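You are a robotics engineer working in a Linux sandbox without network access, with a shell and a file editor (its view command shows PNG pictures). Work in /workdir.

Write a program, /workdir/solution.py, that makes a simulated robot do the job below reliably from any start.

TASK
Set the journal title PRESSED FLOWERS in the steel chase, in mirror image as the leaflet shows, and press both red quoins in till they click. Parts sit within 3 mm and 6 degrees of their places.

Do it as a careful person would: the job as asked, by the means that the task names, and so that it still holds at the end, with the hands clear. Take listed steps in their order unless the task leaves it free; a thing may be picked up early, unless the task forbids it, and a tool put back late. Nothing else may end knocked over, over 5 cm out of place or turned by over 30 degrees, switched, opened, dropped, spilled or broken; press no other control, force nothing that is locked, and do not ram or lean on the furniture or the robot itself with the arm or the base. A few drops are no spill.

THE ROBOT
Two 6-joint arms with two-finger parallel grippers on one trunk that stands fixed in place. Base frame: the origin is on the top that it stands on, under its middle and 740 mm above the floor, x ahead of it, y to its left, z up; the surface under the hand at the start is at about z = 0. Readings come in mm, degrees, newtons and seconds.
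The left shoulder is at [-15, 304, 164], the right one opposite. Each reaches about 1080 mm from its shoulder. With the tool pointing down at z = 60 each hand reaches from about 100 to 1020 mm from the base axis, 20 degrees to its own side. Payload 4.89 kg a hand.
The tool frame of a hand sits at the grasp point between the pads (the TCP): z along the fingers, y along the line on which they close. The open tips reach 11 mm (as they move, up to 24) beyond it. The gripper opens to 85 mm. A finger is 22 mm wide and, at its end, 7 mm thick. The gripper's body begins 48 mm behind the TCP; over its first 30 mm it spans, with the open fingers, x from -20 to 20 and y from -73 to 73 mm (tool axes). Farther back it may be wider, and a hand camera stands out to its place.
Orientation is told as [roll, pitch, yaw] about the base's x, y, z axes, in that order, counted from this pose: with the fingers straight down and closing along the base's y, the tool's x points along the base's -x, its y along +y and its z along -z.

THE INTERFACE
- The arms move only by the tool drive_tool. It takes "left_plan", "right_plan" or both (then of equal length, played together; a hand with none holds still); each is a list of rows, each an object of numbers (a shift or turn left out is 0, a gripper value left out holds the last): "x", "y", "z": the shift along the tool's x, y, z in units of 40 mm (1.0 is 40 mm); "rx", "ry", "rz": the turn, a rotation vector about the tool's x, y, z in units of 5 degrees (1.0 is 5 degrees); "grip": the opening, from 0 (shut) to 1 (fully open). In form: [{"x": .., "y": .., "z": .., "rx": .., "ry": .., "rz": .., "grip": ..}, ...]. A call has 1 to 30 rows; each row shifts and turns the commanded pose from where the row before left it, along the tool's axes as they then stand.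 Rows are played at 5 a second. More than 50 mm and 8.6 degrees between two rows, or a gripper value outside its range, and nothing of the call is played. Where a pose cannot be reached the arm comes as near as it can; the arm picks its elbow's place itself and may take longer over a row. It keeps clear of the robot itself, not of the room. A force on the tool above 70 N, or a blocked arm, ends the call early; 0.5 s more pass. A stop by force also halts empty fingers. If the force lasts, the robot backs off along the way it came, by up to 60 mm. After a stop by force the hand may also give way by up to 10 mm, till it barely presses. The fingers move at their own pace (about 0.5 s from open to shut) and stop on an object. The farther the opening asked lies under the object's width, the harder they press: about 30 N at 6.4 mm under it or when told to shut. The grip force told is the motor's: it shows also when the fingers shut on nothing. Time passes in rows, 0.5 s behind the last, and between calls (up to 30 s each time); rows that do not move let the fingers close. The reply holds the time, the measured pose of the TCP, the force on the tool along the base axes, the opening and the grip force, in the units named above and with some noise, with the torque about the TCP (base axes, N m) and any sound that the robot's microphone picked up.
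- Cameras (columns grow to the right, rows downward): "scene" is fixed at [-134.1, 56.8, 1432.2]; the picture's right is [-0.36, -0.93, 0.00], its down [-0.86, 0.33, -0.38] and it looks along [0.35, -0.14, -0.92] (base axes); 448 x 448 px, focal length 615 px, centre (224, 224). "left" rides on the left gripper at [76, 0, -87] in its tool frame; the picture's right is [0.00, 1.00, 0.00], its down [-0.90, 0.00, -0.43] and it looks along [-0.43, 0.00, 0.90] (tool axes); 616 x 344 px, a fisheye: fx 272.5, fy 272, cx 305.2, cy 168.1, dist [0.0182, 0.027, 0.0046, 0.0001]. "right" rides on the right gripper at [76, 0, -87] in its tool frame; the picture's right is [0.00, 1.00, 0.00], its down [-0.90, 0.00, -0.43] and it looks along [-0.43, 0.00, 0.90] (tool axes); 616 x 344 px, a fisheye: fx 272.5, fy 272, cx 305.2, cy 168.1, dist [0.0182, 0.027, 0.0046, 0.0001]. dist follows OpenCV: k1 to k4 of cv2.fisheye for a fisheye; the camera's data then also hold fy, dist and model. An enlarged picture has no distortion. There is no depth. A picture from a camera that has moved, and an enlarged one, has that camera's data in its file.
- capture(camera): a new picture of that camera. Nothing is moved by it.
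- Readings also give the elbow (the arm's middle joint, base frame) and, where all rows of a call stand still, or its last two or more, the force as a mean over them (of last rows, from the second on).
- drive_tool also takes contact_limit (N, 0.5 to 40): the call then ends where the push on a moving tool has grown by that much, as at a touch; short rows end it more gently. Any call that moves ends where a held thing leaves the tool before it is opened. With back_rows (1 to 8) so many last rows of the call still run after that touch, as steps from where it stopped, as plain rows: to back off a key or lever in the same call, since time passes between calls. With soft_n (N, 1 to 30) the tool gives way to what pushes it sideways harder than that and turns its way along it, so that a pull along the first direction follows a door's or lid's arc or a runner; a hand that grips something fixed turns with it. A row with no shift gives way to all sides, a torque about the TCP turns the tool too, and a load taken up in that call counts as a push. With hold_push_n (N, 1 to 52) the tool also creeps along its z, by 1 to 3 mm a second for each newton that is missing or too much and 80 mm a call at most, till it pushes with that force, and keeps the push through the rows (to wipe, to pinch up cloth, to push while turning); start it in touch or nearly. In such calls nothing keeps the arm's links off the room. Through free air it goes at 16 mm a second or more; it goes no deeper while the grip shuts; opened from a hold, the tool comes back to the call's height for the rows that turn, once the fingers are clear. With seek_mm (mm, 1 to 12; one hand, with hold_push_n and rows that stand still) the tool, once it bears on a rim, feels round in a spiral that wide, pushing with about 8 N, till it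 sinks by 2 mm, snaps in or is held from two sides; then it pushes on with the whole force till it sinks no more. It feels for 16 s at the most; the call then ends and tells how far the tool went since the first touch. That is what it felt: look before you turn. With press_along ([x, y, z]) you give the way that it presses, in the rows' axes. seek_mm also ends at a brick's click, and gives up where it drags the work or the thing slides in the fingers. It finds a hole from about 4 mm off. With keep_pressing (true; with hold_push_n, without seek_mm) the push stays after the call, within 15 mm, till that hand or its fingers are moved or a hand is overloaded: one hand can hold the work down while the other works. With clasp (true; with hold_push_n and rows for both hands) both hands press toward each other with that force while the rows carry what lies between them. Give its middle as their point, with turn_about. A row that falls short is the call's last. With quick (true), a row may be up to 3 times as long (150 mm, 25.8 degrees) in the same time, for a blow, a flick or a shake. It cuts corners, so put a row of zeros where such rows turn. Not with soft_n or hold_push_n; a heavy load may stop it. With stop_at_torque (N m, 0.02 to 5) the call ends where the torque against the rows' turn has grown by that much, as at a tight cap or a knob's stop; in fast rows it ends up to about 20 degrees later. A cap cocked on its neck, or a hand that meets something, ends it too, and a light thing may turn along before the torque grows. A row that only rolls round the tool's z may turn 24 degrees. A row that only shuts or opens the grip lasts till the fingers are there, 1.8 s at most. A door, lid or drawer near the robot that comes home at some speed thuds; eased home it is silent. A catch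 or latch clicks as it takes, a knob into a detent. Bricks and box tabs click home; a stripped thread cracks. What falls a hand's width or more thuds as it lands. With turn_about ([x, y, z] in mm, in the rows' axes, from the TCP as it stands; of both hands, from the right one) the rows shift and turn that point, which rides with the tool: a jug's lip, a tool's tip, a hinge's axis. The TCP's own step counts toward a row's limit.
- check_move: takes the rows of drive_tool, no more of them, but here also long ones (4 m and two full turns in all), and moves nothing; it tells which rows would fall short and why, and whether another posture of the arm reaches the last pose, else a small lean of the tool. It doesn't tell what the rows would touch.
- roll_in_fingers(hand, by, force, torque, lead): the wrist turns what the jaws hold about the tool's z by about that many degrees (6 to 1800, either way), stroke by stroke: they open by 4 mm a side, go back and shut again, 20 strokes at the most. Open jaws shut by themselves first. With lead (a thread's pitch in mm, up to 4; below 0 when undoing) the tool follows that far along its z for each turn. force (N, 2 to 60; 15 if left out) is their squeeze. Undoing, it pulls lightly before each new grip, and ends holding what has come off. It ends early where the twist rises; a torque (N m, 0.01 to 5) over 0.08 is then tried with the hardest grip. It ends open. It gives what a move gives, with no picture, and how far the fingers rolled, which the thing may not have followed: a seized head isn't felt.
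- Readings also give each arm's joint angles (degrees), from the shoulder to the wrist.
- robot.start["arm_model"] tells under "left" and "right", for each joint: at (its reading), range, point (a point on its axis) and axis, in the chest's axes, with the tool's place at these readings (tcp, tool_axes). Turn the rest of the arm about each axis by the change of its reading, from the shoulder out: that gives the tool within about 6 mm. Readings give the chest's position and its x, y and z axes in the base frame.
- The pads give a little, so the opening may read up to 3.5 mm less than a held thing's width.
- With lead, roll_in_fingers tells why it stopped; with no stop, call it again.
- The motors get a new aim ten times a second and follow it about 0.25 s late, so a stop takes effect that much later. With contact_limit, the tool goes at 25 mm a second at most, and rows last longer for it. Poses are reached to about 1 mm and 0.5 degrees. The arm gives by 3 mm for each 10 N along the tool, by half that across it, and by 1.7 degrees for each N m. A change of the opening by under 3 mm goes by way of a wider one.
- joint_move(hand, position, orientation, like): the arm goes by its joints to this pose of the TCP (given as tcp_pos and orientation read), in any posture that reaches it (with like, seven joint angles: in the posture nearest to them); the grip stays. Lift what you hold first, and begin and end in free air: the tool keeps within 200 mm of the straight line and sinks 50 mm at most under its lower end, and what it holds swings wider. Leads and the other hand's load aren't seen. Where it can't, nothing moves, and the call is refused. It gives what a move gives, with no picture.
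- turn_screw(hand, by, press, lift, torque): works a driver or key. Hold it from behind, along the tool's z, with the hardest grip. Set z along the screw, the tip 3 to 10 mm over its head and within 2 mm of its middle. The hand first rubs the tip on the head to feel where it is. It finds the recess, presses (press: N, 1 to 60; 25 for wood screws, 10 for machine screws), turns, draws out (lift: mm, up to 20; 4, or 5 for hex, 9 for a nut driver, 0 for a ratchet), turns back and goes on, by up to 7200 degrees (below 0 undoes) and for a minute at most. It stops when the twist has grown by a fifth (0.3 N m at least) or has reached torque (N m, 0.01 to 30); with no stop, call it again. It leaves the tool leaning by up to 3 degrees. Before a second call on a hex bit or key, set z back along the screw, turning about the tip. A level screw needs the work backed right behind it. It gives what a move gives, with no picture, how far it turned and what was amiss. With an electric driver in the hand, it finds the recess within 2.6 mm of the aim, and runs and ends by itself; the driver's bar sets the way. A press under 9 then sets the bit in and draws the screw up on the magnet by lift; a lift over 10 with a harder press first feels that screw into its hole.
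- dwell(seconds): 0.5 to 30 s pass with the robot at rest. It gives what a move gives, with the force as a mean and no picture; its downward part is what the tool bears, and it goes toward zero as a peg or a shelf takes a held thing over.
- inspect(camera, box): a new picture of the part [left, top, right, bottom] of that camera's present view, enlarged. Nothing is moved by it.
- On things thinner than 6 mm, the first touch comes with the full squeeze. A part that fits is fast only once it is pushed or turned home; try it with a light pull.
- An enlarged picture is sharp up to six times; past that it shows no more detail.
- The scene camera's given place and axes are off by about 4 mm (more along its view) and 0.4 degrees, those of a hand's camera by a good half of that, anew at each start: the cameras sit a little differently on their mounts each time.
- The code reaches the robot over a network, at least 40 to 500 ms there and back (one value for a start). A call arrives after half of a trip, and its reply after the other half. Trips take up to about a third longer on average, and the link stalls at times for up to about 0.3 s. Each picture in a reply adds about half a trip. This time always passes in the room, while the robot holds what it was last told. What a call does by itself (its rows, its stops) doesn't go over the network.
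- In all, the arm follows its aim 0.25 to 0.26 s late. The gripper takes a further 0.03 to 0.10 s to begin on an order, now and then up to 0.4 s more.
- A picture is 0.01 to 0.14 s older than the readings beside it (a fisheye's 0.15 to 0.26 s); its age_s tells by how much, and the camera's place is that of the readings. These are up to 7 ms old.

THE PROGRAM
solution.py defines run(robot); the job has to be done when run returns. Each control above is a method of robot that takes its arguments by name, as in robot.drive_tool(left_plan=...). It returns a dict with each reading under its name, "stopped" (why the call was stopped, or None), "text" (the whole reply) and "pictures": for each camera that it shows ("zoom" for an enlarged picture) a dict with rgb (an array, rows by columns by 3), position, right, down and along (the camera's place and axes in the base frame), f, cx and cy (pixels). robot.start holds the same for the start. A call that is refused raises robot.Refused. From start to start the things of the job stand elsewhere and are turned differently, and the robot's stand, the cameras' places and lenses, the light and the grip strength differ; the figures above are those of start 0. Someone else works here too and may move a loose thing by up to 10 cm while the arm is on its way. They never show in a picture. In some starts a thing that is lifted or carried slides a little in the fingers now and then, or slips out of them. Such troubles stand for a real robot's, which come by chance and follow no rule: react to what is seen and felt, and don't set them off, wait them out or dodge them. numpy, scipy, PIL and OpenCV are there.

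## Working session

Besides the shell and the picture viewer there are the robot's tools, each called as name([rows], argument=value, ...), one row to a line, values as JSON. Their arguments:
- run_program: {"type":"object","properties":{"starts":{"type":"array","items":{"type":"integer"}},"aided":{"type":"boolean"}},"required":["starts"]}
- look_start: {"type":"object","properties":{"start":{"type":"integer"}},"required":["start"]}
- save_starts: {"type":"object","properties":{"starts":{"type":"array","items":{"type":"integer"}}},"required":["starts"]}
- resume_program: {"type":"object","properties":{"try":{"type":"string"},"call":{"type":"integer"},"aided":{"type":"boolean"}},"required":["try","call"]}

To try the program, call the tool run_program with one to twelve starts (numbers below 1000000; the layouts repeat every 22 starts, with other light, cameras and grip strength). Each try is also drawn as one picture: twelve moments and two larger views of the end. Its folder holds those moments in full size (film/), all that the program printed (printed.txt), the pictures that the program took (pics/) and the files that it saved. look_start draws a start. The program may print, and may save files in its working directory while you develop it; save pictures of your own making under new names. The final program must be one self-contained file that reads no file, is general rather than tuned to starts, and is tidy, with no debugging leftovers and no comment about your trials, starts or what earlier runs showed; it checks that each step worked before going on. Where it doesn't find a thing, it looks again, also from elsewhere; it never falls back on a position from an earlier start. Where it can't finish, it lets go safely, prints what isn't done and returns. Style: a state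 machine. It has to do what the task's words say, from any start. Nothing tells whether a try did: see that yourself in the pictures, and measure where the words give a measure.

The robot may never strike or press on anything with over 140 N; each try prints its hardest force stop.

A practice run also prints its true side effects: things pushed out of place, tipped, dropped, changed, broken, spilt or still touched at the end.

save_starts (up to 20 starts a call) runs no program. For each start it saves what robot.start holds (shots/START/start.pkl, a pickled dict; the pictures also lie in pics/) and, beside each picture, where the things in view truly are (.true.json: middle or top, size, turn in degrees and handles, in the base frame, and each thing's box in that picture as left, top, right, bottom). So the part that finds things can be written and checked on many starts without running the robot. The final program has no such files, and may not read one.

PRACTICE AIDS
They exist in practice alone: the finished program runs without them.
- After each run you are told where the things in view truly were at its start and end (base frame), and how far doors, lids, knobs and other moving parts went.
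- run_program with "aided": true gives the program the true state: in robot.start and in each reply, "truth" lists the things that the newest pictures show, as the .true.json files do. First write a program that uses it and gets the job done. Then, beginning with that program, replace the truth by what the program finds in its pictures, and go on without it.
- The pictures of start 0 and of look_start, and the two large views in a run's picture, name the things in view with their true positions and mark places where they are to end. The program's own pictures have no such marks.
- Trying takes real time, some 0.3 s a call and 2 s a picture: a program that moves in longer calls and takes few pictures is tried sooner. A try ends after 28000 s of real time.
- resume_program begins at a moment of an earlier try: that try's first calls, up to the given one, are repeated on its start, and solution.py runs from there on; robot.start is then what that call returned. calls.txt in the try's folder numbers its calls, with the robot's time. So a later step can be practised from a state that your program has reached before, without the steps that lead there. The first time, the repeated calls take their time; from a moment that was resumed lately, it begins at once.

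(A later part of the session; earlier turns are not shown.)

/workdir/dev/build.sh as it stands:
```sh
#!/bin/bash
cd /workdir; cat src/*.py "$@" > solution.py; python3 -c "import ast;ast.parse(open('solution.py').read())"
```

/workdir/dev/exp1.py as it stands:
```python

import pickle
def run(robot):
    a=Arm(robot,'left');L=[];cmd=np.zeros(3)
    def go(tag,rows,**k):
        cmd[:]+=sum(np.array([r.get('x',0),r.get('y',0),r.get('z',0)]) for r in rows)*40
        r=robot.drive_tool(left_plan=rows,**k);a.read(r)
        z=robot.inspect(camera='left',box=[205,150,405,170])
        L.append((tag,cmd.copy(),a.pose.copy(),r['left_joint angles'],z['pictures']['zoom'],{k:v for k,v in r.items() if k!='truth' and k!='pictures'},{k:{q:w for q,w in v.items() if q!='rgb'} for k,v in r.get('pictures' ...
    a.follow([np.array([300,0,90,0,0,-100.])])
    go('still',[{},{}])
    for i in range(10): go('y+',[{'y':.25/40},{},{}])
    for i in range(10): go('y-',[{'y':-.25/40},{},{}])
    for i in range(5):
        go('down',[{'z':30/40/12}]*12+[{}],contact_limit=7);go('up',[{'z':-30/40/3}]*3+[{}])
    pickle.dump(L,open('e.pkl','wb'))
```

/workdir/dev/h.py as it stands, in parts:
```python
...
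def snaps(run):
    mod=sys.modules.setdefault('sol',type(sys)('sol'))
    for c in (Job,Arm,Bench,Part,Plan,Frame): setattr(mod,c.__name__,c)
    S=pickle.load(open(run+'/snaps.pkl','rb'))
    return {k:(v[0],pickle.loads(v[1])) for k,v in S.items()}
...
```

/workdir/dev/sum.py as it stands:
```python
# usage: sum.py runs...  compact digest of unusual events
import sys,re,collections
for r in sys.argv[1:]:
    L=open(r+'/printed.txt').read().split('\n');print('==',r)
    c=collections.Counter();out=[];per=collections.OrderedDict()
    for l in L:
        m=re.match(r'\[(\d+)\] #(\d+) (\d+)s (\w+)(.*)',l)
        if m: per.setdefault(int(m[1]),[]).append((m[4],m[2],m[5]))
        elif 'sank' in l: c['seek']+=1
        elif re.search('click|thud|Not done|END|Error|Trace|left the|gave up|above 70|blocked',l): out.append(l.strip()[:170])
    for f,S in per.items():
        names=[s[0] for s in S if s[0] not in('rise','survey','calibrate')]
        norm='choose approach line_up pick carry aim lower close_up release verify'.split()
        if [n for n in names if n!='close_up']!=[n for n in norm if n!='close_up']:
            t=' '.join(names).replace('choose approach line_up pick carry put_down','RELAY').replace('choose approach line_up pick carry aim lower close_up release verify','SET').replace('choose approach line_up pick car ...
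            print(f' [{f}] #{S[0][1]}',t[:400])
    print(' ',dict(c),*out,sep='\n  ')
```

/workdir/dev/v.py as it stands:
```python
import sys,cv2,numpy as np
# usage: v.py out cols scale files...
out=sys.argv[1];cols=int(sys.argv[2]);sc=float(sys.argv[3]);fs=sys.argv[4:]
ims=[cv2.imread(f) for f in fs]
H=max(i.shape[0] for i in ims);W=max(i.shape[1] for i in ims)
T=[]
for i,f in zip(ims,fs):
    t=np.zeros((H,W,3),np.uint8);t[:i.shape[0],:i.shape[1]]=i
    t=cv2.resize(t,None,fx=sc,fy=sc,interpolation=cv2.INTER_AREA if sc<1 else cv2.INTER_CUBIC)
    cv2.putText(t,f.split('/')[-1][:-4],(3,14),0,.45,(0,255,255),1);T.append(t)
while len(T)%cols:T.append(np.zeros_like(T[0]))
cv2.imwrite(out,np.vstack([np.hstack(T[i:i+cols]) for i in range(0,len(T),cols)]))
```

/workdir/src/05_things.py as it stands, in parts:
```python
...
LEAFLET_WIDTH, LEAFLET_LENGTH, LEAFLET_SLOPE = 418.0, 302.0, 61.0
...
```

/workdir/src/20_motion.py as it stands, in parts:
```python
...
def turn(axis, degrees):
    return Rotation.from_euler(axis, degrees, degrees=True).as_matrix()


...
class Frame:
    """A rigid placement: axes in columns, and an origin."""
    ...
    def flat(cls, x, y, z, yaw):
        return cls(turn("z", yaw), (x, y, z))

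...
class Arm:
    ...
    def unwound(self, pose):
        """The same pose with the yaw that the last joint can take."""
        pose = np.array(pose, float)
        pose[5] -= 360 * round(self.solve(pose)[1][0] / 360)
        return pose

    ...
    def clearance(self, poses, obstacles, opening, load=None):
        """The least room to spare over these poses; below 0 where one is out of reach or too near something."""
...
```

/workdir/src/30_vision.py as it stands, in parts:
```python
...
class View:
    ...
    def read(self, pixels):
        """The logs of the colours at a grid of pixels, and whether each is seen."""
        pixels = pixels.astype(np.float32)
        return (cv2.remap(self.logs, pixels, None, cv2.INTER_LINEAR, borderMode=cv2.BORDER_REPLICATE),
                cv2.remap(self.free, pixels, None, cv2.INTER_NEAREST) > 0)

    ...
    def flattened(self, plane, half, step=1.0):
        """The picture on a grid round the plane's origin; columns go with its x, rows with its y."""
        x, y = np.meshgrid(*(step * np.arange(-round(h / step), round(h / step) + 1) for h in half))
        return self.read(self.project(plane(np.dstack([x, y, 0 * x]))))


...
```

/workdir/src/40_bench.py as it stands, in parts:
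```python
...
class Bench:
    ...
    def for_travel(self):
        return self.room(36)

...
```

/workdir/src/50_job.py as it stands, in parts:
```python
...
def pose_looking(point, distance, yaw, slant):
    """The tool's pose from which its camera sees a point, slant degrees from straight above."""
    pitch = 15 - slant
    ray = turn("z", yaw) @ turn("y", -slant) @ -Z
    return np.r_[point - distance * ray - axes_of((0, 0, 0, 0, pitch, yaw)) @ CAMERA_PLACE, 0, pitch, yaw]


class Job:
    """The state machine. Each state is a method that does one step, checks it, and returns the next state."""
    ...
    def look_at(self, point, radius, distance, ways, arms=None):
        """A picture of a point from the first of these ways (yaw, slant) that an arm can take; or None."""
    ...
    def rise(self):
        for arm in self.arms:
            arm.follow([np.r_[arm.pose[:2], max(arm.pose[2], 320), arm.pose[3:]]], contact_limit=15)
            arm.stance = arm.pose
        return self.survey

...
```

run_program(starts=[8,3,12,17])

```text
start 8: the program ran to its end; ended at 1516 s after 960 calls; force stops 0; side effects: none; picture: runs/019_start8/film.png
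truly, at the start (base frame, mm): steel chase middle [317.0, -87.0, 7.0], turned -87.0 degrees; letter p block middle [253.0, -214.0, 12.0], turned -38.0 degrees; letter r block middle [305.0, -531.0, 12.0], turned -147.0 degrees; letter e block middle [394.0, 290.0, 12.0], turned -117.0 degrees; letter s block middle [381.0, -215.0, 12.0], turned -180.0 degrees; letter s block middle [426.0, -243.0, 12.0], turned 172.0 degrees; letter e block middle [204.0, -135.0, 12.0], turned 86.0 degrees; letter d block middle [440.0, 5.0, 12.0], turned 2.0 degrees; wide spacer block middle [437.0, -83.0, 10.0], turned 104.0 degrees; letter f block middle [237.0, 150.0, 18.0], turned 38.0 degrees; letter l block middle [211.0, 280.0, 12.0], turned -24.0 degrees; letter o block middle [449.0, 109.0, 12.0], turned -151.0 degrees; letter w block middle [387.0, -424.0, 18.0], turned -114.0 degrees; letter e block middle [82.0, 13.0, 12.0], turned 140.0 degrees; letter r block middle [182.0, -54.0, 12.0], turned -94.0 degrees; letter s block middle [443.0, -328.0, 8.0], turned 34.0 degrees
truly, at the end (base frame, mm): steel chase middle [315.0, -85.0, 7.0], turned -87.0 degrees; letter p block middle [343.0, -151.0, 16.0], turned -87.0 degrees; letter r block middle [288.0, -63.0, 16.0], turned -87.0 degrees; letter e block middle [341.0, -117.0, 16.0], turned -87.0 degrees; letter s block middle [339.0, -85.0, 16.0], turned -87.0 degrees; letter s block middle [340.0, -101.0, 16.0], turned -87.0 degrees; letter e block middle [339.0, -68.0, 16.0], turned -87.0 degrees; letter d block middle [338.0, -51.0, 16.0], turned -87.0 degrees; wide spacer block middle [337.0, -32.0, 14.0], turned 93.0 degrees; letter f block middle [294.0, -155.0, 16.0], turned -87.0 degrees; letter l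 block middle [293.0, -140.0, 16.0], turned -87.0 degrees; letter o block middle [292.0, -123.0, 16.0], turned -87.0 degrees; letter w block middle [291.0, -101.0, 16.0], turned -87.0 degrees; letter e block middle [289.0, -81.0, 16.0], turned -87.0 degrees; letter r block middle [342.0, -134.0, 16.0], turned -87.0 degrees; letter s block middle [287.0, -46.0, 16.0], turned -87.0 degrees
90.55 -220.22   10.9 ] s0.93 right [  0.   0. -90.] op36.0
[17] #917 1461s pick 
      held s0.85 d[-2.09 -0.2   1.34] rot[-0.    0.72  0.19]
[17] #921 1463s carry 
[17] #924 1463s aim chase s0.80 d[-0.06 -0.03  0.  ] 0.04
      #928 stopped in row 9 (right hand): touch pos [285.5, -10.9, 39.9] F [-1.3, 0.1, -0.5] op 24.1 []
[17] #925 1468s lower off [ 0.78 -0.03 -1.22] F[-0.17 -1.29 -0.5 ]
[17] #928 1471s release 
[17] #930 1471s verify quoin s1.00 d[0. 0. 0.]
[18] #931 1471s choose 
      touch -0.662993238133339
      push 10 -0.7629932381333404 [-1.74 -1.78  9.71] []
      push 20 -0.7629932381333404 [-3.81 -3.36 19.17] []
      push 30 -0.8629932381333418 [-5.94 -5.24 29.43] []
      push 45 -0.8629932381333418 [-8.75 -7.26 44.41] []
      #942 stopped in row 2 (right hand): touch pos [335.6, -10.7, 49.1] F [0.7, 0.3, 1.3] op 0.0 []
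      touch -0.662993238133339
[18] #931 1489s press 
      #948 stopped in row 9 (right hand): touch pos [285.2, -14.0, 49.0] F [0.9, -1.0, -0.2] op 0.0 []
      touch -0.7629932381333404
      push 10 -0.8629932381333418 [-2.04 -2.04  9.92] []
      push 20 -0.8629932381333418 [-4.23 -3.75 19.42] []
      push 30 -0.8629932381333418 [-6.1  -5.73 28.93] []
      push 45 -1.0629932381333376 [-7.99 -7.86 43.93] []
      #954 stopped in row 3 (right hand): touch pos [285.9, -13.1, 48.9] F [0.3, 0.1, 2.0] op 0.0 []
      touch -0.8629932381333418
[18] #943 1507s press 
       P (np.float64(0.95), array([ 0.53, -0.13,  0.  ]))
       R (np.float64(0.93), array([ 0.46, -0.29,  0.  ]))
       E (np.float64(0.95), array([ 0.34, -0.29,  0.  ]))
       S (np.float64(0.92), array([ 0.25, -0.22,  0.  ]))
       S (np.float64(0.94), array([ 0.15, -0.21,  0.  ]))
       E (np.float64(0.96), array([ 0.06, -0.02,  0.  ]))
       D (np.float64(0.93), array([-0.  ,  0.42,  0.  ]))
       wide spacer (np.float64(0.52), array([-0.19,  0.42,  0.  ]))
       F (np.float64(0.97), array([0.58, 0.18, 0.  ]))
       L (np.float64(0.95), array([0.5 , 0.18, 0.  ]))
       O (np.float64(0.92), array([0.36, 0.15, 0.  ]))
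       W (np.float64(0.94), array([0.33, 0.14, 0.  ]))
       E (np.float64(0.96), array([ 0.15, -0.44,  0.  ]))
       R (np.float64(0.95), array([ 0.07, -0.48,  0.  ]))
       S (np.float64(0.94), array([-0.09, -0.37,  0.  ]))
       narrow spacer (np.float64(0.51), array([-5.97, -0.12,  0.  ]))
       quoin (1.0, array([0., 0., 0.]))
       quoin (1.0, array([0., 0., 0.]))
[18] #955 1516s review 
END filled 18 pressed 2 real 2934s

start 3: the program ran to its end; ended at 1464 s after 883 calls; force stops 0; side effects: none; picture: runs/019_start3/film.png
truly, at the start (base frame, mm): steel chase middle [300.0, 10.0, 7.0], turned -90.0 degrees; letter p block middle [214.0, 87.0, 12.0], turned -15.0 degrees; letter r block middle [172.0, 42.0, 12.0], turned 73.0 degrees; letter e block middle [430.0, -71.0, 12.0], turned -57.0 degrees; letter s block middle [110.0, -62.0, 12.0], turned 120.0 degrees; letter s block middle [146.0, -136.0, 12.0], turned -109.0 degrees; letter e block middle [309.0, 176.0, 18.0], turned 76.0 degrees; letter d block middle [414.0, -18.0, 12.0], turned -88.0 degrees; wide spacer block middle [425.0, 58.0, 10.0], turned -146.0 degrees; letter f block middle [283.0, 374.0, 12.0], turned -164.0 degrees; letter l block middle [414.0, 114.0, 12.0], turned 7.0 degrees; letter o block middle [124.0, -10.0, 12.0], turned 1.0 degrees; letter w block middle [223.0, -227.0, 18.0], turned 45.0 degrees; letter e block middle [106.0, 252.0, 12.0], turned 66.0 degrees; letter r block middle [130.0, 80.0, 12.0], turned 164.0 degrees; letter s block middle [516.0, -260.0, 12.0], turned -147.0 degrees
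truly, at the end (base frame, mm): steel chase middle [300.0, 10.0, 7.0], turned -90.0 degrees; letter p block middle [325.0, -58.0, 16.0], turned -90.0 degrees; letter r block middle [325.0, -40.0, 16.0], turned -90.0 degrees; letter e block middle [325.0, 26.0, 16.0], turned -90.0 degrees; letter s block middle [275.0, 50.0, 16.0], turned -90.0 degrees; letter s block middle [325.0, -7.0, 16.0], turned -90.0 degrees; letter e block middle [325.0, -23.0, 16.0], turned -90.0 degrees; letter d block middle [325.0, 43.0, 16.0], turned -90.0 degrees; wide spacer block middle [325.0, 62.0, 14.0], turned -90.0 degrees; letter f block middle [275.0, -58.0, 16.0], turned -90.0 degrees; letter l block middle [275.0, -43.0, 16.0], turned -90.0 degrees; letter o block middle [275.0, -26.0, 16.0], turned 90.0 degrees; letter w block middle [275.0, -4.0, 16.0], turned -90.0 degrees; letter e block middle [275.0, 16.0, 16.0], turned -90.0 degrees; letter r block middle [275.0, 33.0, 16.0], turned -90.0 degrees; letter s block middle [325.0, 9.0, 16.0], turned -90.0 degrees
 spacer [276.27  64.23  14.  ] s0.91 right [ 0.  0. 90.] op36.0
[15] #781 1283s approach 
[15] #784 1288s search 
[15] #787 1288s choose narrow spacer [276.1   64.49  23.  ] s0.75 right [ 0.  0. 89.] op36.0
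[15] #787 1294s approach 
[15] #790 1298s search 
[15] #793 1298s choose narrow spacer [275.11  64.34  14.  ] s0.88 right [ 0.  0. 89.] op36.0
[15] #793 1304s approach 
[15] #796 1308s search 
[15] #799 1308s choose narrow spacer [274.51  64.19  14.  ] s0.93 right [ 0.  0. 89.] op36.0
[15] #799 1315s approach 
[15] #802 1320s search 
[15] #805 1320s choose narrow spacer [274.4   64.31  14.  ] s0.93 right [ 0.  0. 89.] op36.0
[15] #805 1325s approach 
[15] #808 1330s search 
[15] #811 1330s choose narrow spacer [274.79  64.4   14.  ] s0.81 right [ 0.  0. 89.] op36.0
[15] #811 1337s approach 
[15] #814 1342s search 
[15] #817 1342s choose narrow spacer [276.64  64.23  14.  ] s0.83 right [ 0.  0. 90.] op36.0
[15] #817 1348s approach 
[15] #820 1353s search 
[15] #823 1353s choose narrow spacer [274.72  64.19  14.  ] s0.88 right [ 0.  0. 89.] op36.0
[15] #823 1359s approach 
[15] #826 1364s search 
[15] #829 1364s choose narrow spacer [276.75  64.29  14.  ] s0.92 right [ 0.  0. 90.] op36.0
[15] #829 1370s approach 
[15] #832 1375s search 
[15] #835 1375s choose narrow spacer [274.15  64.37  14.  ] s0.92 right [ 0.  0. 89.] op36.0
[15] #835 1382s approach 
[15] #838 1386s search 
[15] #841 1386s choose narrow spacer [275.91  64.1   14.  ] s0.77 right [ 0.  0. 90.] op36.0
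[15] #841 1393s approach 
[15] #844 1398s search 
[15] #847 1398s choose narrow spacer [276.09  64.4   14.  ] s0.80 right [ 0.  0. 89.] op36.0
[15] #847 1404s approach 
[15] #850 1409s search 
[15] #853 1409s choose narrow spacer [275.48  64.48  14.  ] s0.79 right [ 0.  0. 90.] op36.0
[15] #853 1415s approach 
[15] #856 1421s search 
[15] #859 1421s choose narrow spacer [274.71  64.37  14.  ] s0.92 right [ 0.  0. 89.] op36.0
[15] #859 1427s approach 
[15] #862 1431s search 
[15] #865 1431s choose narrow spacer [274.6   64.26  14.  ] s0.78 right [ 0.  0. 89.] op36.0
[15] #865 1438s approach 
[15] #868 1443s search 
[15] #871 1443s choose narrow spacer [274.82  64.35  14.  ] s0.81 right [ 0.  0. 89.] op36.0
[15] #871 1449s approach 
[15] #874 1453s search 
[15] #877 1453s choose narrow spacer [276.6   64.37  14.  ] s0.82 right [ 0.  0. 90.] op36.0
[15] #877 1459s approach 
[15] #880 1464s search 
Not done: too many attempts to find a way to the narrow spacer
END filled 15 pressed 0 real 2927s

start 12: the program ran to its end; ended at 825 s after 612 calls; force stops 1, the hardest at 70 N; side effects: none; picture: runs/019_start12/film.png
truly, at the start (base frame, mm): steel chase middle [268.0, 55.0, 7.0], turned -4.0 degrees; letter p block middle [338.0, 248.0, 18.0], turned -117.0 degrees; letter r block middle [224.0, -115.0, 12.0], turned -58.0 degrees; letter e block middle [333.0, 390.0, 12.0], turned -65.0 degrees; letter s block middle [316.0, -108.0, 12.0], turned 99.0 degrees; letter s block middle [248.0, -199.0, 18.0], turned 33.0 degrees; letter e block middle [265.0, 297.0, 18.0], turned 135.0 degrees; letter d block middle [237.0, 191.0, 18.0], turned -13.0 degrees; wide spacer block middle [204.0, -304.0, 16.0], turned 61.0 degrees; letter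 f block middle [128.0, 223.0, 12.0], turned 170.0 degrees; letter l block middle [421.0, 37.0, 12.0], turned -68.0 degrees; letter o block middle [135.0, 2.0, 12.0], turned 57.0 degrees; letter w block middle [450.0, -257.0, 12.0], turned -7.0 degrees; letter e block middle [410.0, -41.0, 12.0], turned -14.0 degrees; letter r block middle [195.0, -77.0, 12.0], turned -67.0 degrees; letter s block middle [239.0, -51.0, 12.0], turned -111.0 degrees
truly, at the end (base frame, mm): steel chase middle [271.0, 55.0, 7.0], turned -4.0 degrees; letter p block middle [340.0, 75.0, 16.0], turned -4.0 degrees; letter r block middle [246.0, 31.0, 16.0], turned -4.0 degrees; letter e block middle [306.0, 77.0, 16.0], turned -4.0 degrees; letter s block middle [274.0, 79.0, 16.0], turned -4.0 degrees; letter s block middle [229.0, 33.0, 16.0], turned -4.0 degrees; letter e block middle [264.0, 30.0, 16.0], turned -4.0 degrees; letter d block middle [240.0, 81.0, 16.0], turned -4.0 degrees; wide spacer block middle [221.0, 83.0, 14.0], turned -4.0 degrees; letter f block middle [338.0, 25.0, 16.0], turned -4.0 degrees; letter l block middle [323.0, 26.0, 16.0], turned -4.0 degrees; letter o block middle [306.0, 27.0, 16.0], turned -4.0 degrees; letter w block middle [284.0, 29.0, 16.0], turned -4.0 degrees; letter e block middle [257.0, 81.0, 16.0], turned -4.0 degrees; letter r block middle [323.0, 76.0, 16.0], turned -4.0 degrees; letter s block middle [289.0, 78.0, 16.0], turned -4.0 degrees
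 carry 
[17] #572 766s aim chase s0.83 d[-0.28  0.15  0.  ] -0.00
      #577 stopped in row 9 (right hand): touch pos [191.9, 34.4, 39.5] F [1.5, 0.3, -2.7] op 24.3 []
[17] #573 772s lower off [ 0.64 -0.2  -1.73] F[ 1.48  0.4  -2.7 ]
[17] #577 775s release 
[17] #579 775s verify quoin s1.00 d[0. 0. 0.]
[18] #580 775s choose 
      touch -0.36299323813334894
      push 10 -0.6629932381333461 [-1.38 -2.67  9.65] []
      push 20 -0.6629932381333461 [-1.27 -4.59 19.27] []
      push 30 -0.9629932381333504 [-2.89 -7.32 29.46] []
      push 45 -1.0629932381333447 [-5.45 -8.24 43.86] []
      #592 stopped in row 2 (right hand): touch pos [201.0, 87.0, 48.9] F [-2.5, -1.0, 6.9] op 0.0 []
      touch -0.8629932381333489
[18] #580 794s press 
      #599 stopped in row 9 (right hand): touch pos [196.1, 35.6, 49.0] F [-0.2, 0.1, 0.1] op 0.0 []
      touch -0.7629932381333475
      push 10 -0.7629932381333475 [-1.56 -2.39  9.4 ] []
      push 20 -0.8629932381333489 [-3.27 -4.78 19.07] []
      push 30 -0.9629932381333504 [-4.59 -7.16 29.37] []
      push 45 -0.9629932381333504 [ -6.83 -10.72  43.7 ] []
      #604 stopped in row 2 (right hand): the force on the tool passed its limit at 70 N (the readings are pos [196.8, 36.8, 48.9] F [-0.9, -1.0, 3.8] op 0.0 []
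      #605 stopped in row 2 (right hand): touch pos [196.8, 36.8, 48.9] F [0.2, -0.1, 0.8] op 0.0 []
      touch -0.8629932381333489
[18] #593 813s press 
       P (np.float64(0.98), array([ 0.42, -0.14,  0.  ]))
       R (np.float64(0.98), array([ 0.32, -0.13,  0.  ]))
       E (np.float64(0.96), array([ 0.16, -0.25,  0.  ]))
       S (np.float64(0.98), array([ 0.05, -0.24,  0.  ]))
       S (np.float64(0.98), array([-0.06,  0.14,  0.  ]))
       E (np.float64(0.97), array([-0.16,  0.28,  0.  ]))
       D (np.float64(0.99), array([-0.23, -0.23,  0.  ]))
       wide spacer (np.float64(0.59), array([-0.35, -0.09,  0.  ]))
       F (np.float64(0.97), array([0.47, 0.09, 0.  ]))
       L (np.float64(0.96), array([0.36, 0.07, 0.  ]))
       O (np.float64(0.97), array([0.21, 0.  , 0.  ]))
       W (np.float64(0.98), array([0.16, 0.19, 0.  ]))
       E (np.float64(0.97), array([-0.01,  0.23,  0.  ]))
       R (np.float64(0.98), array([-0.06, -0.14,  0.  ]))
       S (np.float64(0.98), array([-0.23,  0.22,  0.  ]))
       narrow spacer (np.float64(0.42), array([-2.21, -0.25,  0.  ]))
       quoin (1.0, array([0., 0., 0.]))
       quoin (1.0, array([0., 0., 0.]))
[18] #606 825s review 
END filled 18 pressed 2 real 1304s

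start 17: the program ran to its end; ended at 823 s after 644 calls; force stops 0; side effects: none; picture: runs/019_start17/film.png
truly, at the start (base frame, mm): steel chase middle [333.0, -90.0, 7.0], turned 88.0 degrees; letter p block middle [438.0, 79.0, 12.0], turned 112.0 degrees; letter r block middle [214.0, -516.0, 12.0], turned 94.0 degrees; letter e block middle [450.0, 21.0, 12.0], turned 34.0 degrees; letter s block middle [442.0, -42.0, 12.0], turned -24.0 degrees; letter s block middle [440.0, -465.0, 12.0], turned 134.0 degrees; letter e block middle [126.0, -48.0, 12.0], turned 178.0 degrees; letter d block middle [329.0, 107.0, 18.0], turned 57.0 degrees; wide spacer block middle [202.0, -203.0, 10.0], turned -90.0 degrees; letter f block middle [154.0, -202.0, 12.0], turned -6.0 degrees; letter l block middle [159.0, 238.0, 12.0], turned -129.0 degrees; letter o block middle [170.0, -90.0, 12.0], turned -31.0 degrees; letter w block middle [441.0, -231.0, 12.0], turned 90.0 degrees; letter e block middle [400.0, 314.0, 12.0], turned -154.0 degrees; letter r block middle [226.0, -108.0, 12.0], turned 5.0 degrees; letter s block middle [436.0, -170.0, 12.0], turned 170.0 degrees
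truly, at the end (base frame, mm): steel chase middle [335.0, -87.0, 7.0], turned 88.0 degrees; letter p block middle [313.0, -18.0, 16.0], turned 88.0 degrees; letter r block middle [359.0, -111.0, 16.0], turned 88.0 degrees; letter e block middle [310.0, -101.0, 16.0], turned 88.0 degrees; letter s block middle [358.0, -128.0, 16.0], turned 88.0 degrees; letter s block middle [311.0, -69.0, 16.0], turned 88.0 degrees; letter e block middle [360.0, -94.0, 16.0], turned 88.0 degrees; letter d block middle [309.0, -119.0, 16.0], turned 88.0 degrees; wide spacer block middle [308.0, -138.0, 14.0], turned -92.0 degrees; letter f block middle [362.0, -19.0, 16.0], turned 88.0 degrees; letter l block middle [362.0, -34.0, 16.0], turned 88.0 degrees; letter o block middle [361.0, -52.0, 16.0], turned -92.0 degrees; letter w block middle [361.0, -74.0, 16.0], turned 88.0 degrees; letter e block middle [312.0, -53.0, 16.0], turned 88.0 degrees; letter r block middle [312.0, -36.0, 16.0], turned 88.0 degrees; letter s block middle [310.0, -85.0, 16.0], turned 88.0 degrees
     held s0.80 d[ 0.05 -0.68  1.05] rot[-0.    1.17 -0.2 ]
[17] #600 762s carry 
[17] #603 762s aim chase s0.84 d[0.14 0.04 0.  ] 0.02
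      #610 stopped in row 9 (right hand): touch pos [357.5, -163.5, 41.1] F [-0.3, 0.1, 0.5] op 24.0 []
[17] #604 771s lower off [-0.44  0.35  0.48] F[0.09 0.3  0.5 ]
[17] #610 773s release 
[17] #612 773s verify quoin s1.00 d[0. 0. 0.]
[18] #613 773s choose 
      #619 stopped in row 9 (right hand): touch pos [309.2, -160.1, 49.0] F [0.9, 0.3, -0.5] op 0.2 []
      touch -0.7629932381333475
      push 10 -0.7629932381333475 [-2.11 -1.29  9.49] []
      push 20 -0.8629932381333489 [-4.64 -2.87 19.03] []
      push 30 -0.9629932381333504 [-6.   -3.75 28.99] []
      push 45 -1.0629932381333447 [-8.03 -5.2  43.58] []
      #625 stopped in row 3 (right hand): touch pos [308.5, -159.3, 49.1] F [0.9, -0.6, 1.7] op 0.2 []
      touch -0.6629932381333461
[18] #613 792s press 
      #631 stopped in row 9 (right hand): touch pos [360.4, -161.2, 49.0] F [0.0, 0.2, 0.6] op 0.2 []
      touch -0.7629932381333475
      push 10 -0.8629932381333489 [-2.41 -1.31  9.73] []
      push 20 -0.8629932381333489 [-4.78 -2.64 19.43] []
      push 30 -1.0629932381333447 [-7.38 -3.81 29.4 ] []
      push 45 -1.162993238133346 [-8.64 -4.33 43.66] []
      #637 stopped in row 2 (right hand): touch pos [359.1, -160.0, 49.1] F [-0.9, 0.5, 2.0] op 0.2 []
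      touch -0.6629932381333461
[18] #626 811s press 
       P (np.float64(0.96), array([ 0.48, -0.33,  0.  ]))
       R (np.float64(0.96), array([ 0.4 , -0.02,  0.  ]))
       E (np.float64(0.97), array([ 0.3, -0.2,  0. ]))
       S (np.float64(0.94), array([0.21, 0.03, 0.  ]))
       S (np.float64(0.95), array([0.14, 0.1 , 0.  ]))
       E (np.float64(0.97), array([0.07, 0.1 , 0.  ]))
       D (np.float64(0.94), array([ 0.04, -0.04,  0.  ]))
       wide spacer (np.float64(0.46), array([-0.08,  0.33,  0.  ]))
       F (np.float64(0.98), array([0.51, 0.32, 0.  ]))
       L (np.float64(0.96), array([0.44, 0.3 , 0.  ]))
       O (np.float64(0.95), array([0.16, 0.09, 0.  ]))
       W (np.float64(0.96), array([ 0.14, -0.15,  0.  ]))
       E (np.float64(0.97), array([-0.03, -0.13,  0.  ]))
       R (np.float64(0.96), array([-0.07, -0.11,  0.  ]))
       S (np.float64(0.95), array([-0.37,  0.3 ,  0.  ]))
       narrow spacer (np.float64(0.5), array([-1.95,  0.09,  0.  ]))
       quoin (1.0, array([0., 0., 0.]))
       quoin (1.0, array([0., 0., 0.]))
[18] #638 823s review 
END filled 18 pressed 2 real 1332s
```

```bash
cd /workdir; python3 dev/sum.py runs/019_*
```

```text
== runs/019_start12
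 [7] #201 RELAY SET
 [8] #240 RELAY SET
 [10] #300 RELAY SET
 [15] #423 choose approach line_up pick carry aim divert carry put_down SET
 [17] #486 choose examine RELAY choose approach line_up pick carry aim divert carry put_down choose examine RELAY RELAY SET
 [18] #580 choose press press review
 
  {'seek': 2}
  END filled 18 pressed 2 real 1304s
== runs/019_start17
 [0] #0 SET SET
 [8] #274 RELAY SET
 [9] #317 RELAY SET
 [12] #406 RELAY SET
 [13] #445 RELAY SET
 [14] #486 SET SET
 [15] #533 RELAY SET
 [18] #613 choose press press review
 
  {'seek': 6}
  END filled 18 pressed 2 real 1332s
== runs/019_start3
 [2] #96 choose approach search SET
 [8] #226 RELAY SET
 [10] #286 RELAY SET
 [12] #348 RELAY SET
 [14] #408 choose approach line_up approach line_up approach line_up approach line_up approach line_up approach line_up approach line_up pick carry put_down SET
 [15] #465 SET choose search choose approach search choose examine choose approach search choose approach search choose approach search choose approach search choose approach search choose approach search choose examine choose approach search choose approach search choose approach search choose approach search choose approach search choose approach search choose approach search choose approach search choose 
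 
  {'seek': 1}
  Not done: too many attempts to find a way to the narrow spacer
  END filled 15 pressed 0 real 2927s
== runs/019_start8
 [6] #179 choose approach search SET
 [9] #247 RELAY SET
 [12] #331 RELAY SET
 [14] #389 choose examine RELAY choose examine RELAY choose approach line_up pick carry lose search SET line_up pick carry aim lower close_up release verify
 [15] #490 choose examine SET choose examine choose approach search choose approach search choose examine choose approach search choose approach search choose approach search choose approach line_up pick lose search choose approach line_up pick lose search choose approach search choose search choose approach search choose approach search choose approach search choose approach search choose approach line_up c
 [17] #897 RELAY SET
 [18] #931 choose press press review
 
  {'seek': 4}
  #450 stopped in row 20 (right hand): the held thing left the tool pos [265.9, -53.0, 77.5] F [0.9, 0.7, 0.7] op 0.0 []
  END filled 18 pressed 2 real 2934s
```

```bash
cd /workdir && ls runs; ls dev/*.png; for r in runs/00[1-7]*; do echo $r $(ls $r/pics | wc -l); done
```

```text
002_start1
004_start7
005_start7
006_start7
007_start11
008_start7
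009_start7
010_start16
010_start36
010_start37
010_start39
010_start8
010_start9
011_start8
012_start37
012_start8
013_start7
014_start0
014_start7
015_start0
016_start0
017_start0
018_start7
019_start12
019_start17
019_start3
019_start8
dev/det_start16.png
dev/det_start36.png
dev/det_start37.png
dev/det_start39.png
dev/det_start7.png
dev/det_start8.png
dev/det_start9.png
dev/m0.png
dev/m1.png
dev/m2.png
dev/m3.png
dev/v.png
dev/v2.png
runs/002_start1 6
runs/004_start7 16
runs/005_start7 48
runs/006_start7 36
runs/007_start11 18
```

```bash
cd /workdir && ls runs/004_start7/pics runs/005_start7/pics | grep png | tr '\n' ' '; python3 dev/v.py dev/v.png 4 0.6 runs/004_start7/pics/*.png
```

```text
000_left.png 000_right.png 000_scene.png 002_left.png 003_zoom.png 004_zoom.png 008_left.png 009_zoom.png 000_left.png 000_right.png 000_scene.png 002_left.png 003_zoom.png 004_zoom.png 006_left.png 008_zoom.png 010_left.png 011_zoom.png 015_left.png 016_zoom.png 019_left.png 021_zoom.png 025_left.png 026_zoom.png 029_left.png 030_zoom.png 032_left.png 033_zoom.png 036_left.png 037_zoom.png 039_left.png 040_zoom.png 
```

View /workdir/dev/v.png

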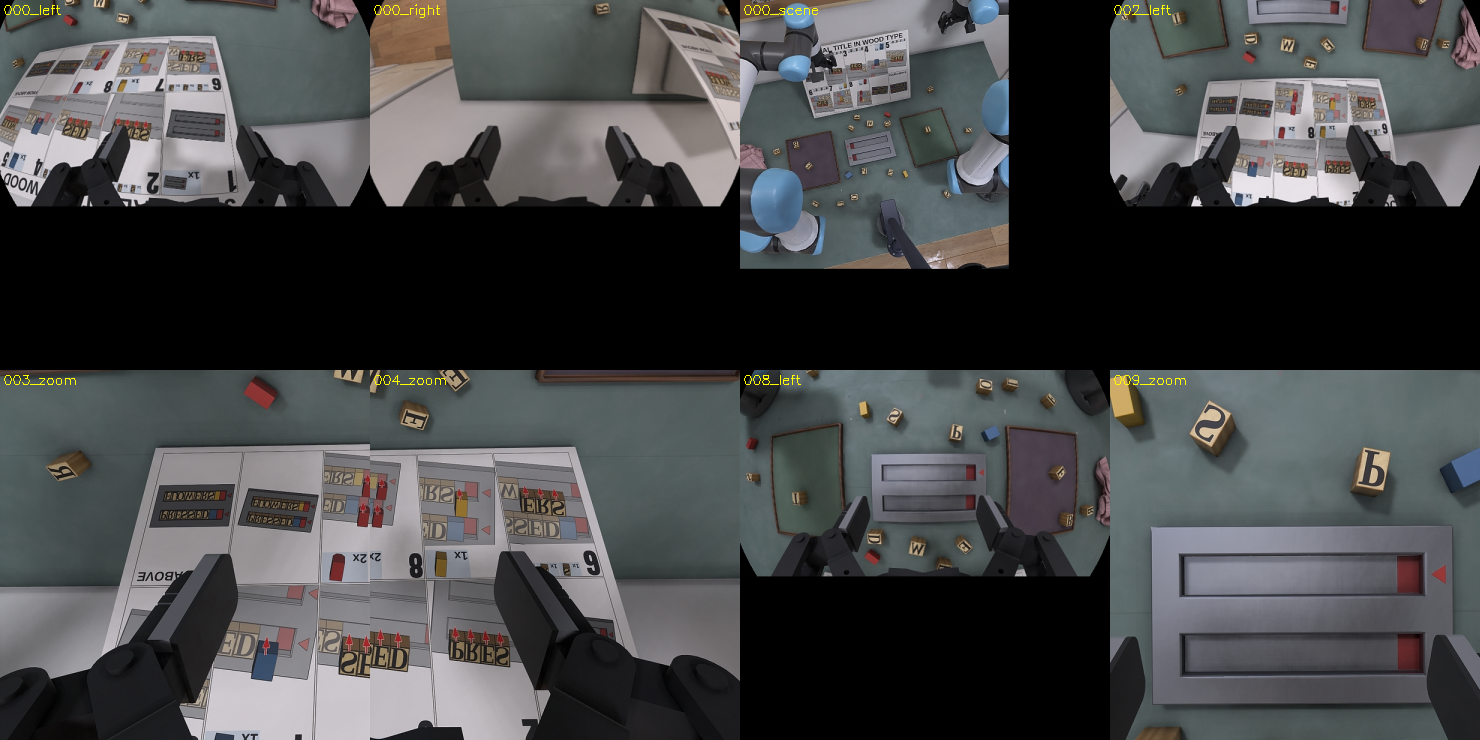

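```bash
cd /workdir && cat > dev/t7.py <<'EOF'
exec(open('/workdir/dev/h.py').read())
S=snaps('runs/018_start7');b=S[max(S)][1].bench;print(b.leaflet.origin,b.leaflet.yaw)
open('dev/exp1.py','w').write(f'''
def run(robot):
    job=Job(robot);job.rise();job.bench.leaflet=L=Frame.flat(*{b.leaflet.origin.tolist()},{b.leaflet.yaw})
    board=L@Frame(turn("y",-LEAFLET_SLOPE),(0,0,0));ims=[]
    for up,y in ((70,80),(70,0),(70,-80),(70,-160),(190,-80),(190,160)):
        p=board((up,y,0))
        v=job.look_at(p,60,210,[(yaw,s) for yaw in (180,0) for s in ((45,35,25) if yaw else (0,-10,10))])
        if v:
            pl=board@Frame(np.c_[-Y,-X,-Z],(up,y,0));ims.append(np.exp(v.flattened(pl,(48,62),0.16)[0])-4)
    cv2.imwrite('leaf.png',np.hstack(ims)[...,::-1])
''')
EOF
python3 dev/t7.py; dev/build.sh dev/exp1.py
```

```text
[482.54  -0.57   0.  ] 0.5440075310744742
```

run_program(starts=[7], aided=true)

```text
start 7: the program crashed; ended at 8 s after 2 calls; force stops 0; side effects: none; picture: runs/020_start7/film.png
truly, at the start (base frame, mm): steel chase middle [300.0, 10.0, 7.0], turned -90.0 degrees; letter p block middle [211.0, 53.0, 12.0], turned -101.0 degrees; letter r block middle [500.0, -300.0, 12.0], turned 14.0 degrees; letter e block middle [277.0, 261.0, 18.0], turned -144.0 degrees; letter s block middle [55.0, -235.0, 12.0], turned 110.0 degrees; letter s block middle [283.0, -400.0, 12.0], turned -7.0 degrees; letter e block middle [399.0, 69.0, 12.0], turned 134.0 degrees; letter d block middle [384.0, -82.0, 12.0], turned -179.0 degrees; wide spacer block middle [209.0, 116.0, 10.0], turned -155.0 degrees; letter f block middle [130.0, 259.0, 12.0], turned -41.0 degrees; letter l block middle [109.0, 167.0, 12.0], turned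 -4.0 degrees; letter o block middle [121.0, 111.0, 12.0], turned -7.0 degrees; letter w block middle [400.0, -11.0, 12.0], turned 77.0 degrees; letter e block middle [440.0, 35.0, 12.0], turned 164.0 degrees; letter r block middle [365.0, 377.0, 12.0], turned -172.0 degrees; letter s block middle [183.0, -45.0, 12.0], turned -121.0 degrees
truly, at the end (base frame, mm): steel chase middle [300.0, 10.0, 7.0], turned -90.0 degrees; letter p block middle [211.0, 53.0, 12.0], turned -101.0 degrees; letter r block middle [500.0, -300.0, 12.0], turned 14.0 degrees; letter e block middle [277.0, 261.0, 18.0], turned -144.0 degrees; letter s block middle [55.0, -235.0, 12.0], turned 110.0 degrees; letter s block middle [283.0, -400.0, 12.0], turned -7.0 degrees; letter e block middle [399.0, 69.0, 12.0], turned 134.0 degrees; letter d block middle [384.0, -82.0, 12.0], turned -179.0 degrees; wide spacer block middle [209.0, 116.0, 10.0], turned -155.0 degrees; letter f block middle [130.0, 259.0, 12.0], turned -41.0 degrees; letter l block middle [109.0, 167.0, 12.0], turned -4.0 degrees; letter o block middle [121.0, 111.0, 12.0], turned -7.0 degrees; letter w block middle [400.0, -11.0, 12.0], turned 77.0 degrees; letter e block middle [440.0, 35.0, 12.0], turned 164.0 degrees; letter r block middle [365.0, 377.0, 12.0], turned -172.0 degrees; letter s block middle [183.0, -45.0, 12.0], turned -121.0 degrees
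Traceback (most recent call last):
  File "solution.py", line 1504, in run
    cv2.imwrite('leaf.png',np.hstack(ims)[...,::-1])
                           ~~~~~~~~~^^^^^
ValueError: need at least one array to concatenate
```

```bash
cd /workdir && python3 -c "
import cv2,numpy as np
im=cv2.imread('runs/020_start7/leaf.png');print(im.shape);w=601
P=[im[:,i:i+w] for i in range(0,im.shape[1],w)]
while len(P)<6:P.append(P[0]*0)
cv2.imwrite('dev/v.png',np.vstack([np.hstack(P[:3]),np.hstack(P[3:6])]))"
```

```text
[ WARN:0@0.013] global loadsave.cpp:275 findDecoder imread_('runs/020_start7/leaf.png'): can't open/read file: check file path/integrity
Traceback (most recent call last):
  File "<string>", line 3, in <module>
    im=cv2.imread('runs/020_start7/leaf.png');print(im.shape);w=601
                                                    ^^^^^^^^
AttributeError: 'NoneType' object has no attribute 'shape'
```

View /workdir/dev/v.png

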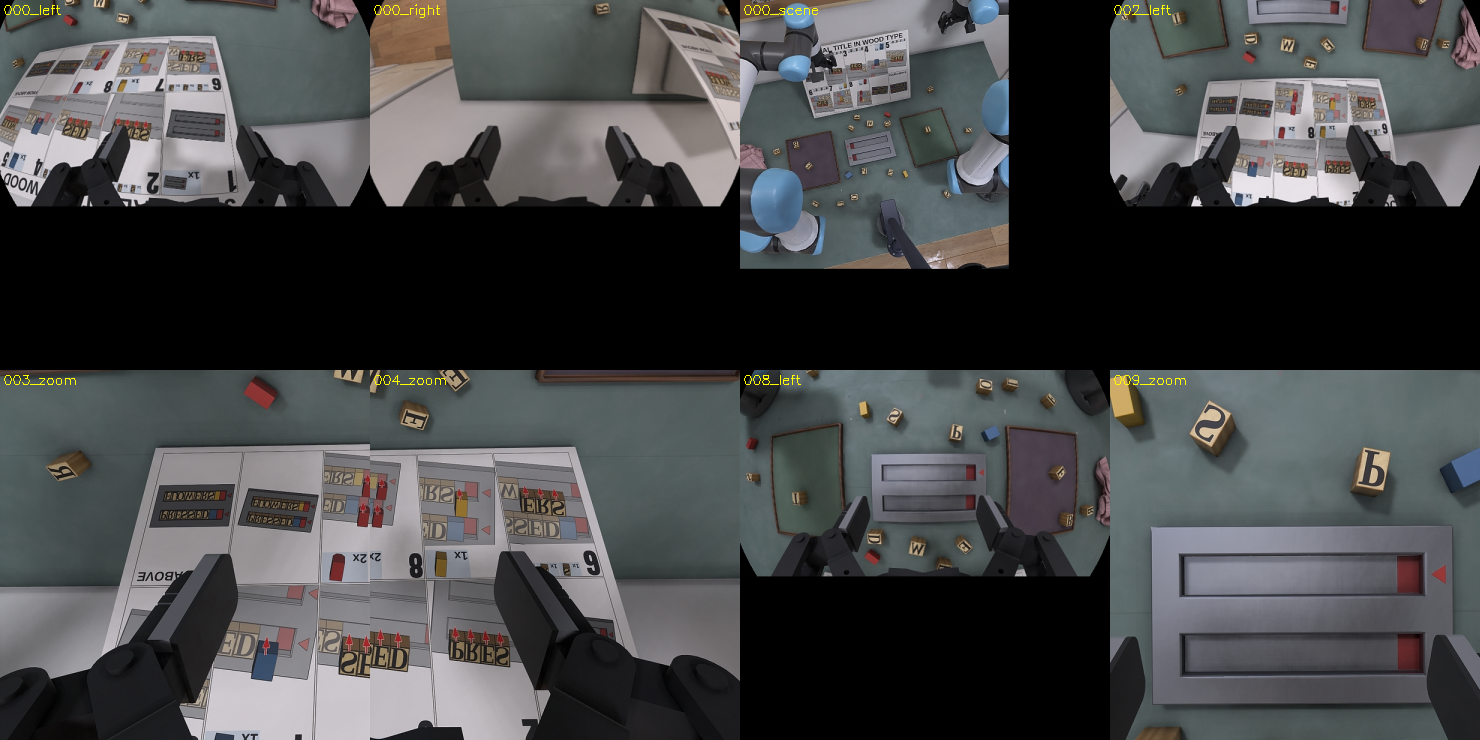

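```bash
cd /workdir && sed -i 's/    board=L@/    job.use(job.arms[0])\n    board=L@/; s/for yaw in (180,0) for s in ((45,35,25) if yaw else (0,-10,10))/for yaw in (0,) for s in (50,40,30,20,10)/' dev/exp1.py && cat > dev/t7.py <<'EOF'
exec(open('/workdir/dev/h.py').read())
S=snaps('runs/018_start7');job=S[max(S)][1];b=job.bench;L=b.leaflet;board=L@Frame(turn("y",-LEAFLET_SLOPE),(0,0,0));a=job.arms[0];a.other.stance=a.other.park
for up,y in ((70,80),(70,-160),(190,-80)):
    p=board((up,y,0));print(p,[(s,round(a.clearance(a.unwound(pose_looking(p,210,0,s)),b.for_travel(),60))) for s in(50,40,30,20,10)],pose_looking(p,210,0,40))
EOF
python3 dev/t7.py;  dev/build.sh dev/exp1.py
```

```text
[515.71  79.75  61.22] [(50, 31), (40, 38), (30, 35), (20, 19), (10, -4)] [486.58  79.75 174.91   0.   -25.     0.  ]
[ 517.99 -160.24   61.22] [(50, 23), (40, 31), (30, 35), (20, 19), (10, -4)] [ 488.86 -160.24  174.91    0.    -25.      0.  ]
[575.41 -79.69 166.18] [(50, 27), (40, 34), (30, 35), (20, 19), (10, -9)] [546.28 -79.69 279.86   0.   -25.     0.  ]
```

run_program(starts=[7], aided=true)

```text
start 7: the program ran to its end; ended at 31 s after 25 calls; force stops 0; side effects: none; picture: runs/021_start7/film.png
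truly, at the start (base frame, mm): steel chase middle [300.0, 10.0, 7.0], turned -90.0 degrees; letter p block middle [211.0, 53.0, 12.0], turned -101.0 degrees; letter r block middle [500.0, -300.0, 12.0], turned 14.0 degrees; letter e block middle [277.0, 261.0, 18.0], turned -144.0 degrees; letter s block middle [55.0, -235.0, 12.0], turned 110.0 degrees; letter s block middle [283.0, -400.0, 12.0], turned -7.0 degrees; letter e block middle [399.0, 69.0, 12.0], turned 134.0 degrees; letter d block middle [384.0, -82.0, 12.0], turned -179.0 degrees; wide spacer block middle [209.0, 116.0, 10.0], turned -155.0 degrees; letter f block middle [130.0, 259.0, 12.0], turned -41.0 degrees; letter l block middle [109.0, 167.0, 12.0], turned -4.0 degrees; letter o block middle [121.0, 111.0, 12.0], turned -7.0 degrees; letter w block middle [400.0, -11.0, 12.0], turned 77.0 degrees; letter e block middle [440.0, 35.0, 12.0], turned 164.0 degrees; letter r block middle [365.0, 377.0, 12.0], turned -172.0 degrees; letter s block middle [183.0, -45.0, 12.0], turned -121.0 degrees
truly, at the end (base frame, mm): steel chase middle [300.0, 10.0, 7.0], turned -90.0 degrees; letter p block middle [211.0, 53.0, 12.0], turned -101.0 degrees; letter r block middle [500.0, -300.0, 12.0], turned 14.0 degrees; letter e block middle [277.0, 261.0, 18.0], turned -144.0 degrees; letter s block middle [55.0, -235.0, 12.0], turned 110.0 degrees; letter s block middle [283.0, -400.0, 12.0], turned -7.0 degrees; letter e block middle [399.0, 69.0, 12.0], turned 134.0 degrees; letter d block middle [384.0, -82.0, 12.0], turned -179.0 degrees; wide spacer block middle [209.0, 116.0, 10.0], turned -155.0 degrees; letter f block middle [130.0, 259.0, 12.0], turned -41.0 degrees; letter l block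 middle [109.0, 167.0, 12.0], turned -4.0 degrees; letter o block middle [121.0, 111.0, 12.0], turned -7.0 degrees; letter w block middle [400.0, -11.0, 12.0], turned 77.0 degrees; letter e block middle [440.0, 35.0, 12.0], turned 164.0 degrees; letter r block middle [365.0, 377.0, 12.0], turned -172.0 degrees; letter s block middle [183.0, -45.0, 12.0], turned -121.0 degrees
[ WARN:0@35.977] global loadsave.cpp:1063 imwrite_ Unsupported depth image for selected encoder is fallbacked to CV_8U.
```

```bash
cd /workdir && python3 -c "
import cv2,numpy as np
im=cv2.imread('runs/021_start7/leaf.png');print(im.shape);w=601
P=[im[:,i:i+w] for i in range(0,im.shape[1],w)]
while len(P)<6:P.append(P[0]*0)
cv2.imwrite('dev/v.png',np.vstack([np.hstack(P[:3]),np.hstack(P[3:6])]))"
```

```text
(777, 3606, 3)
```

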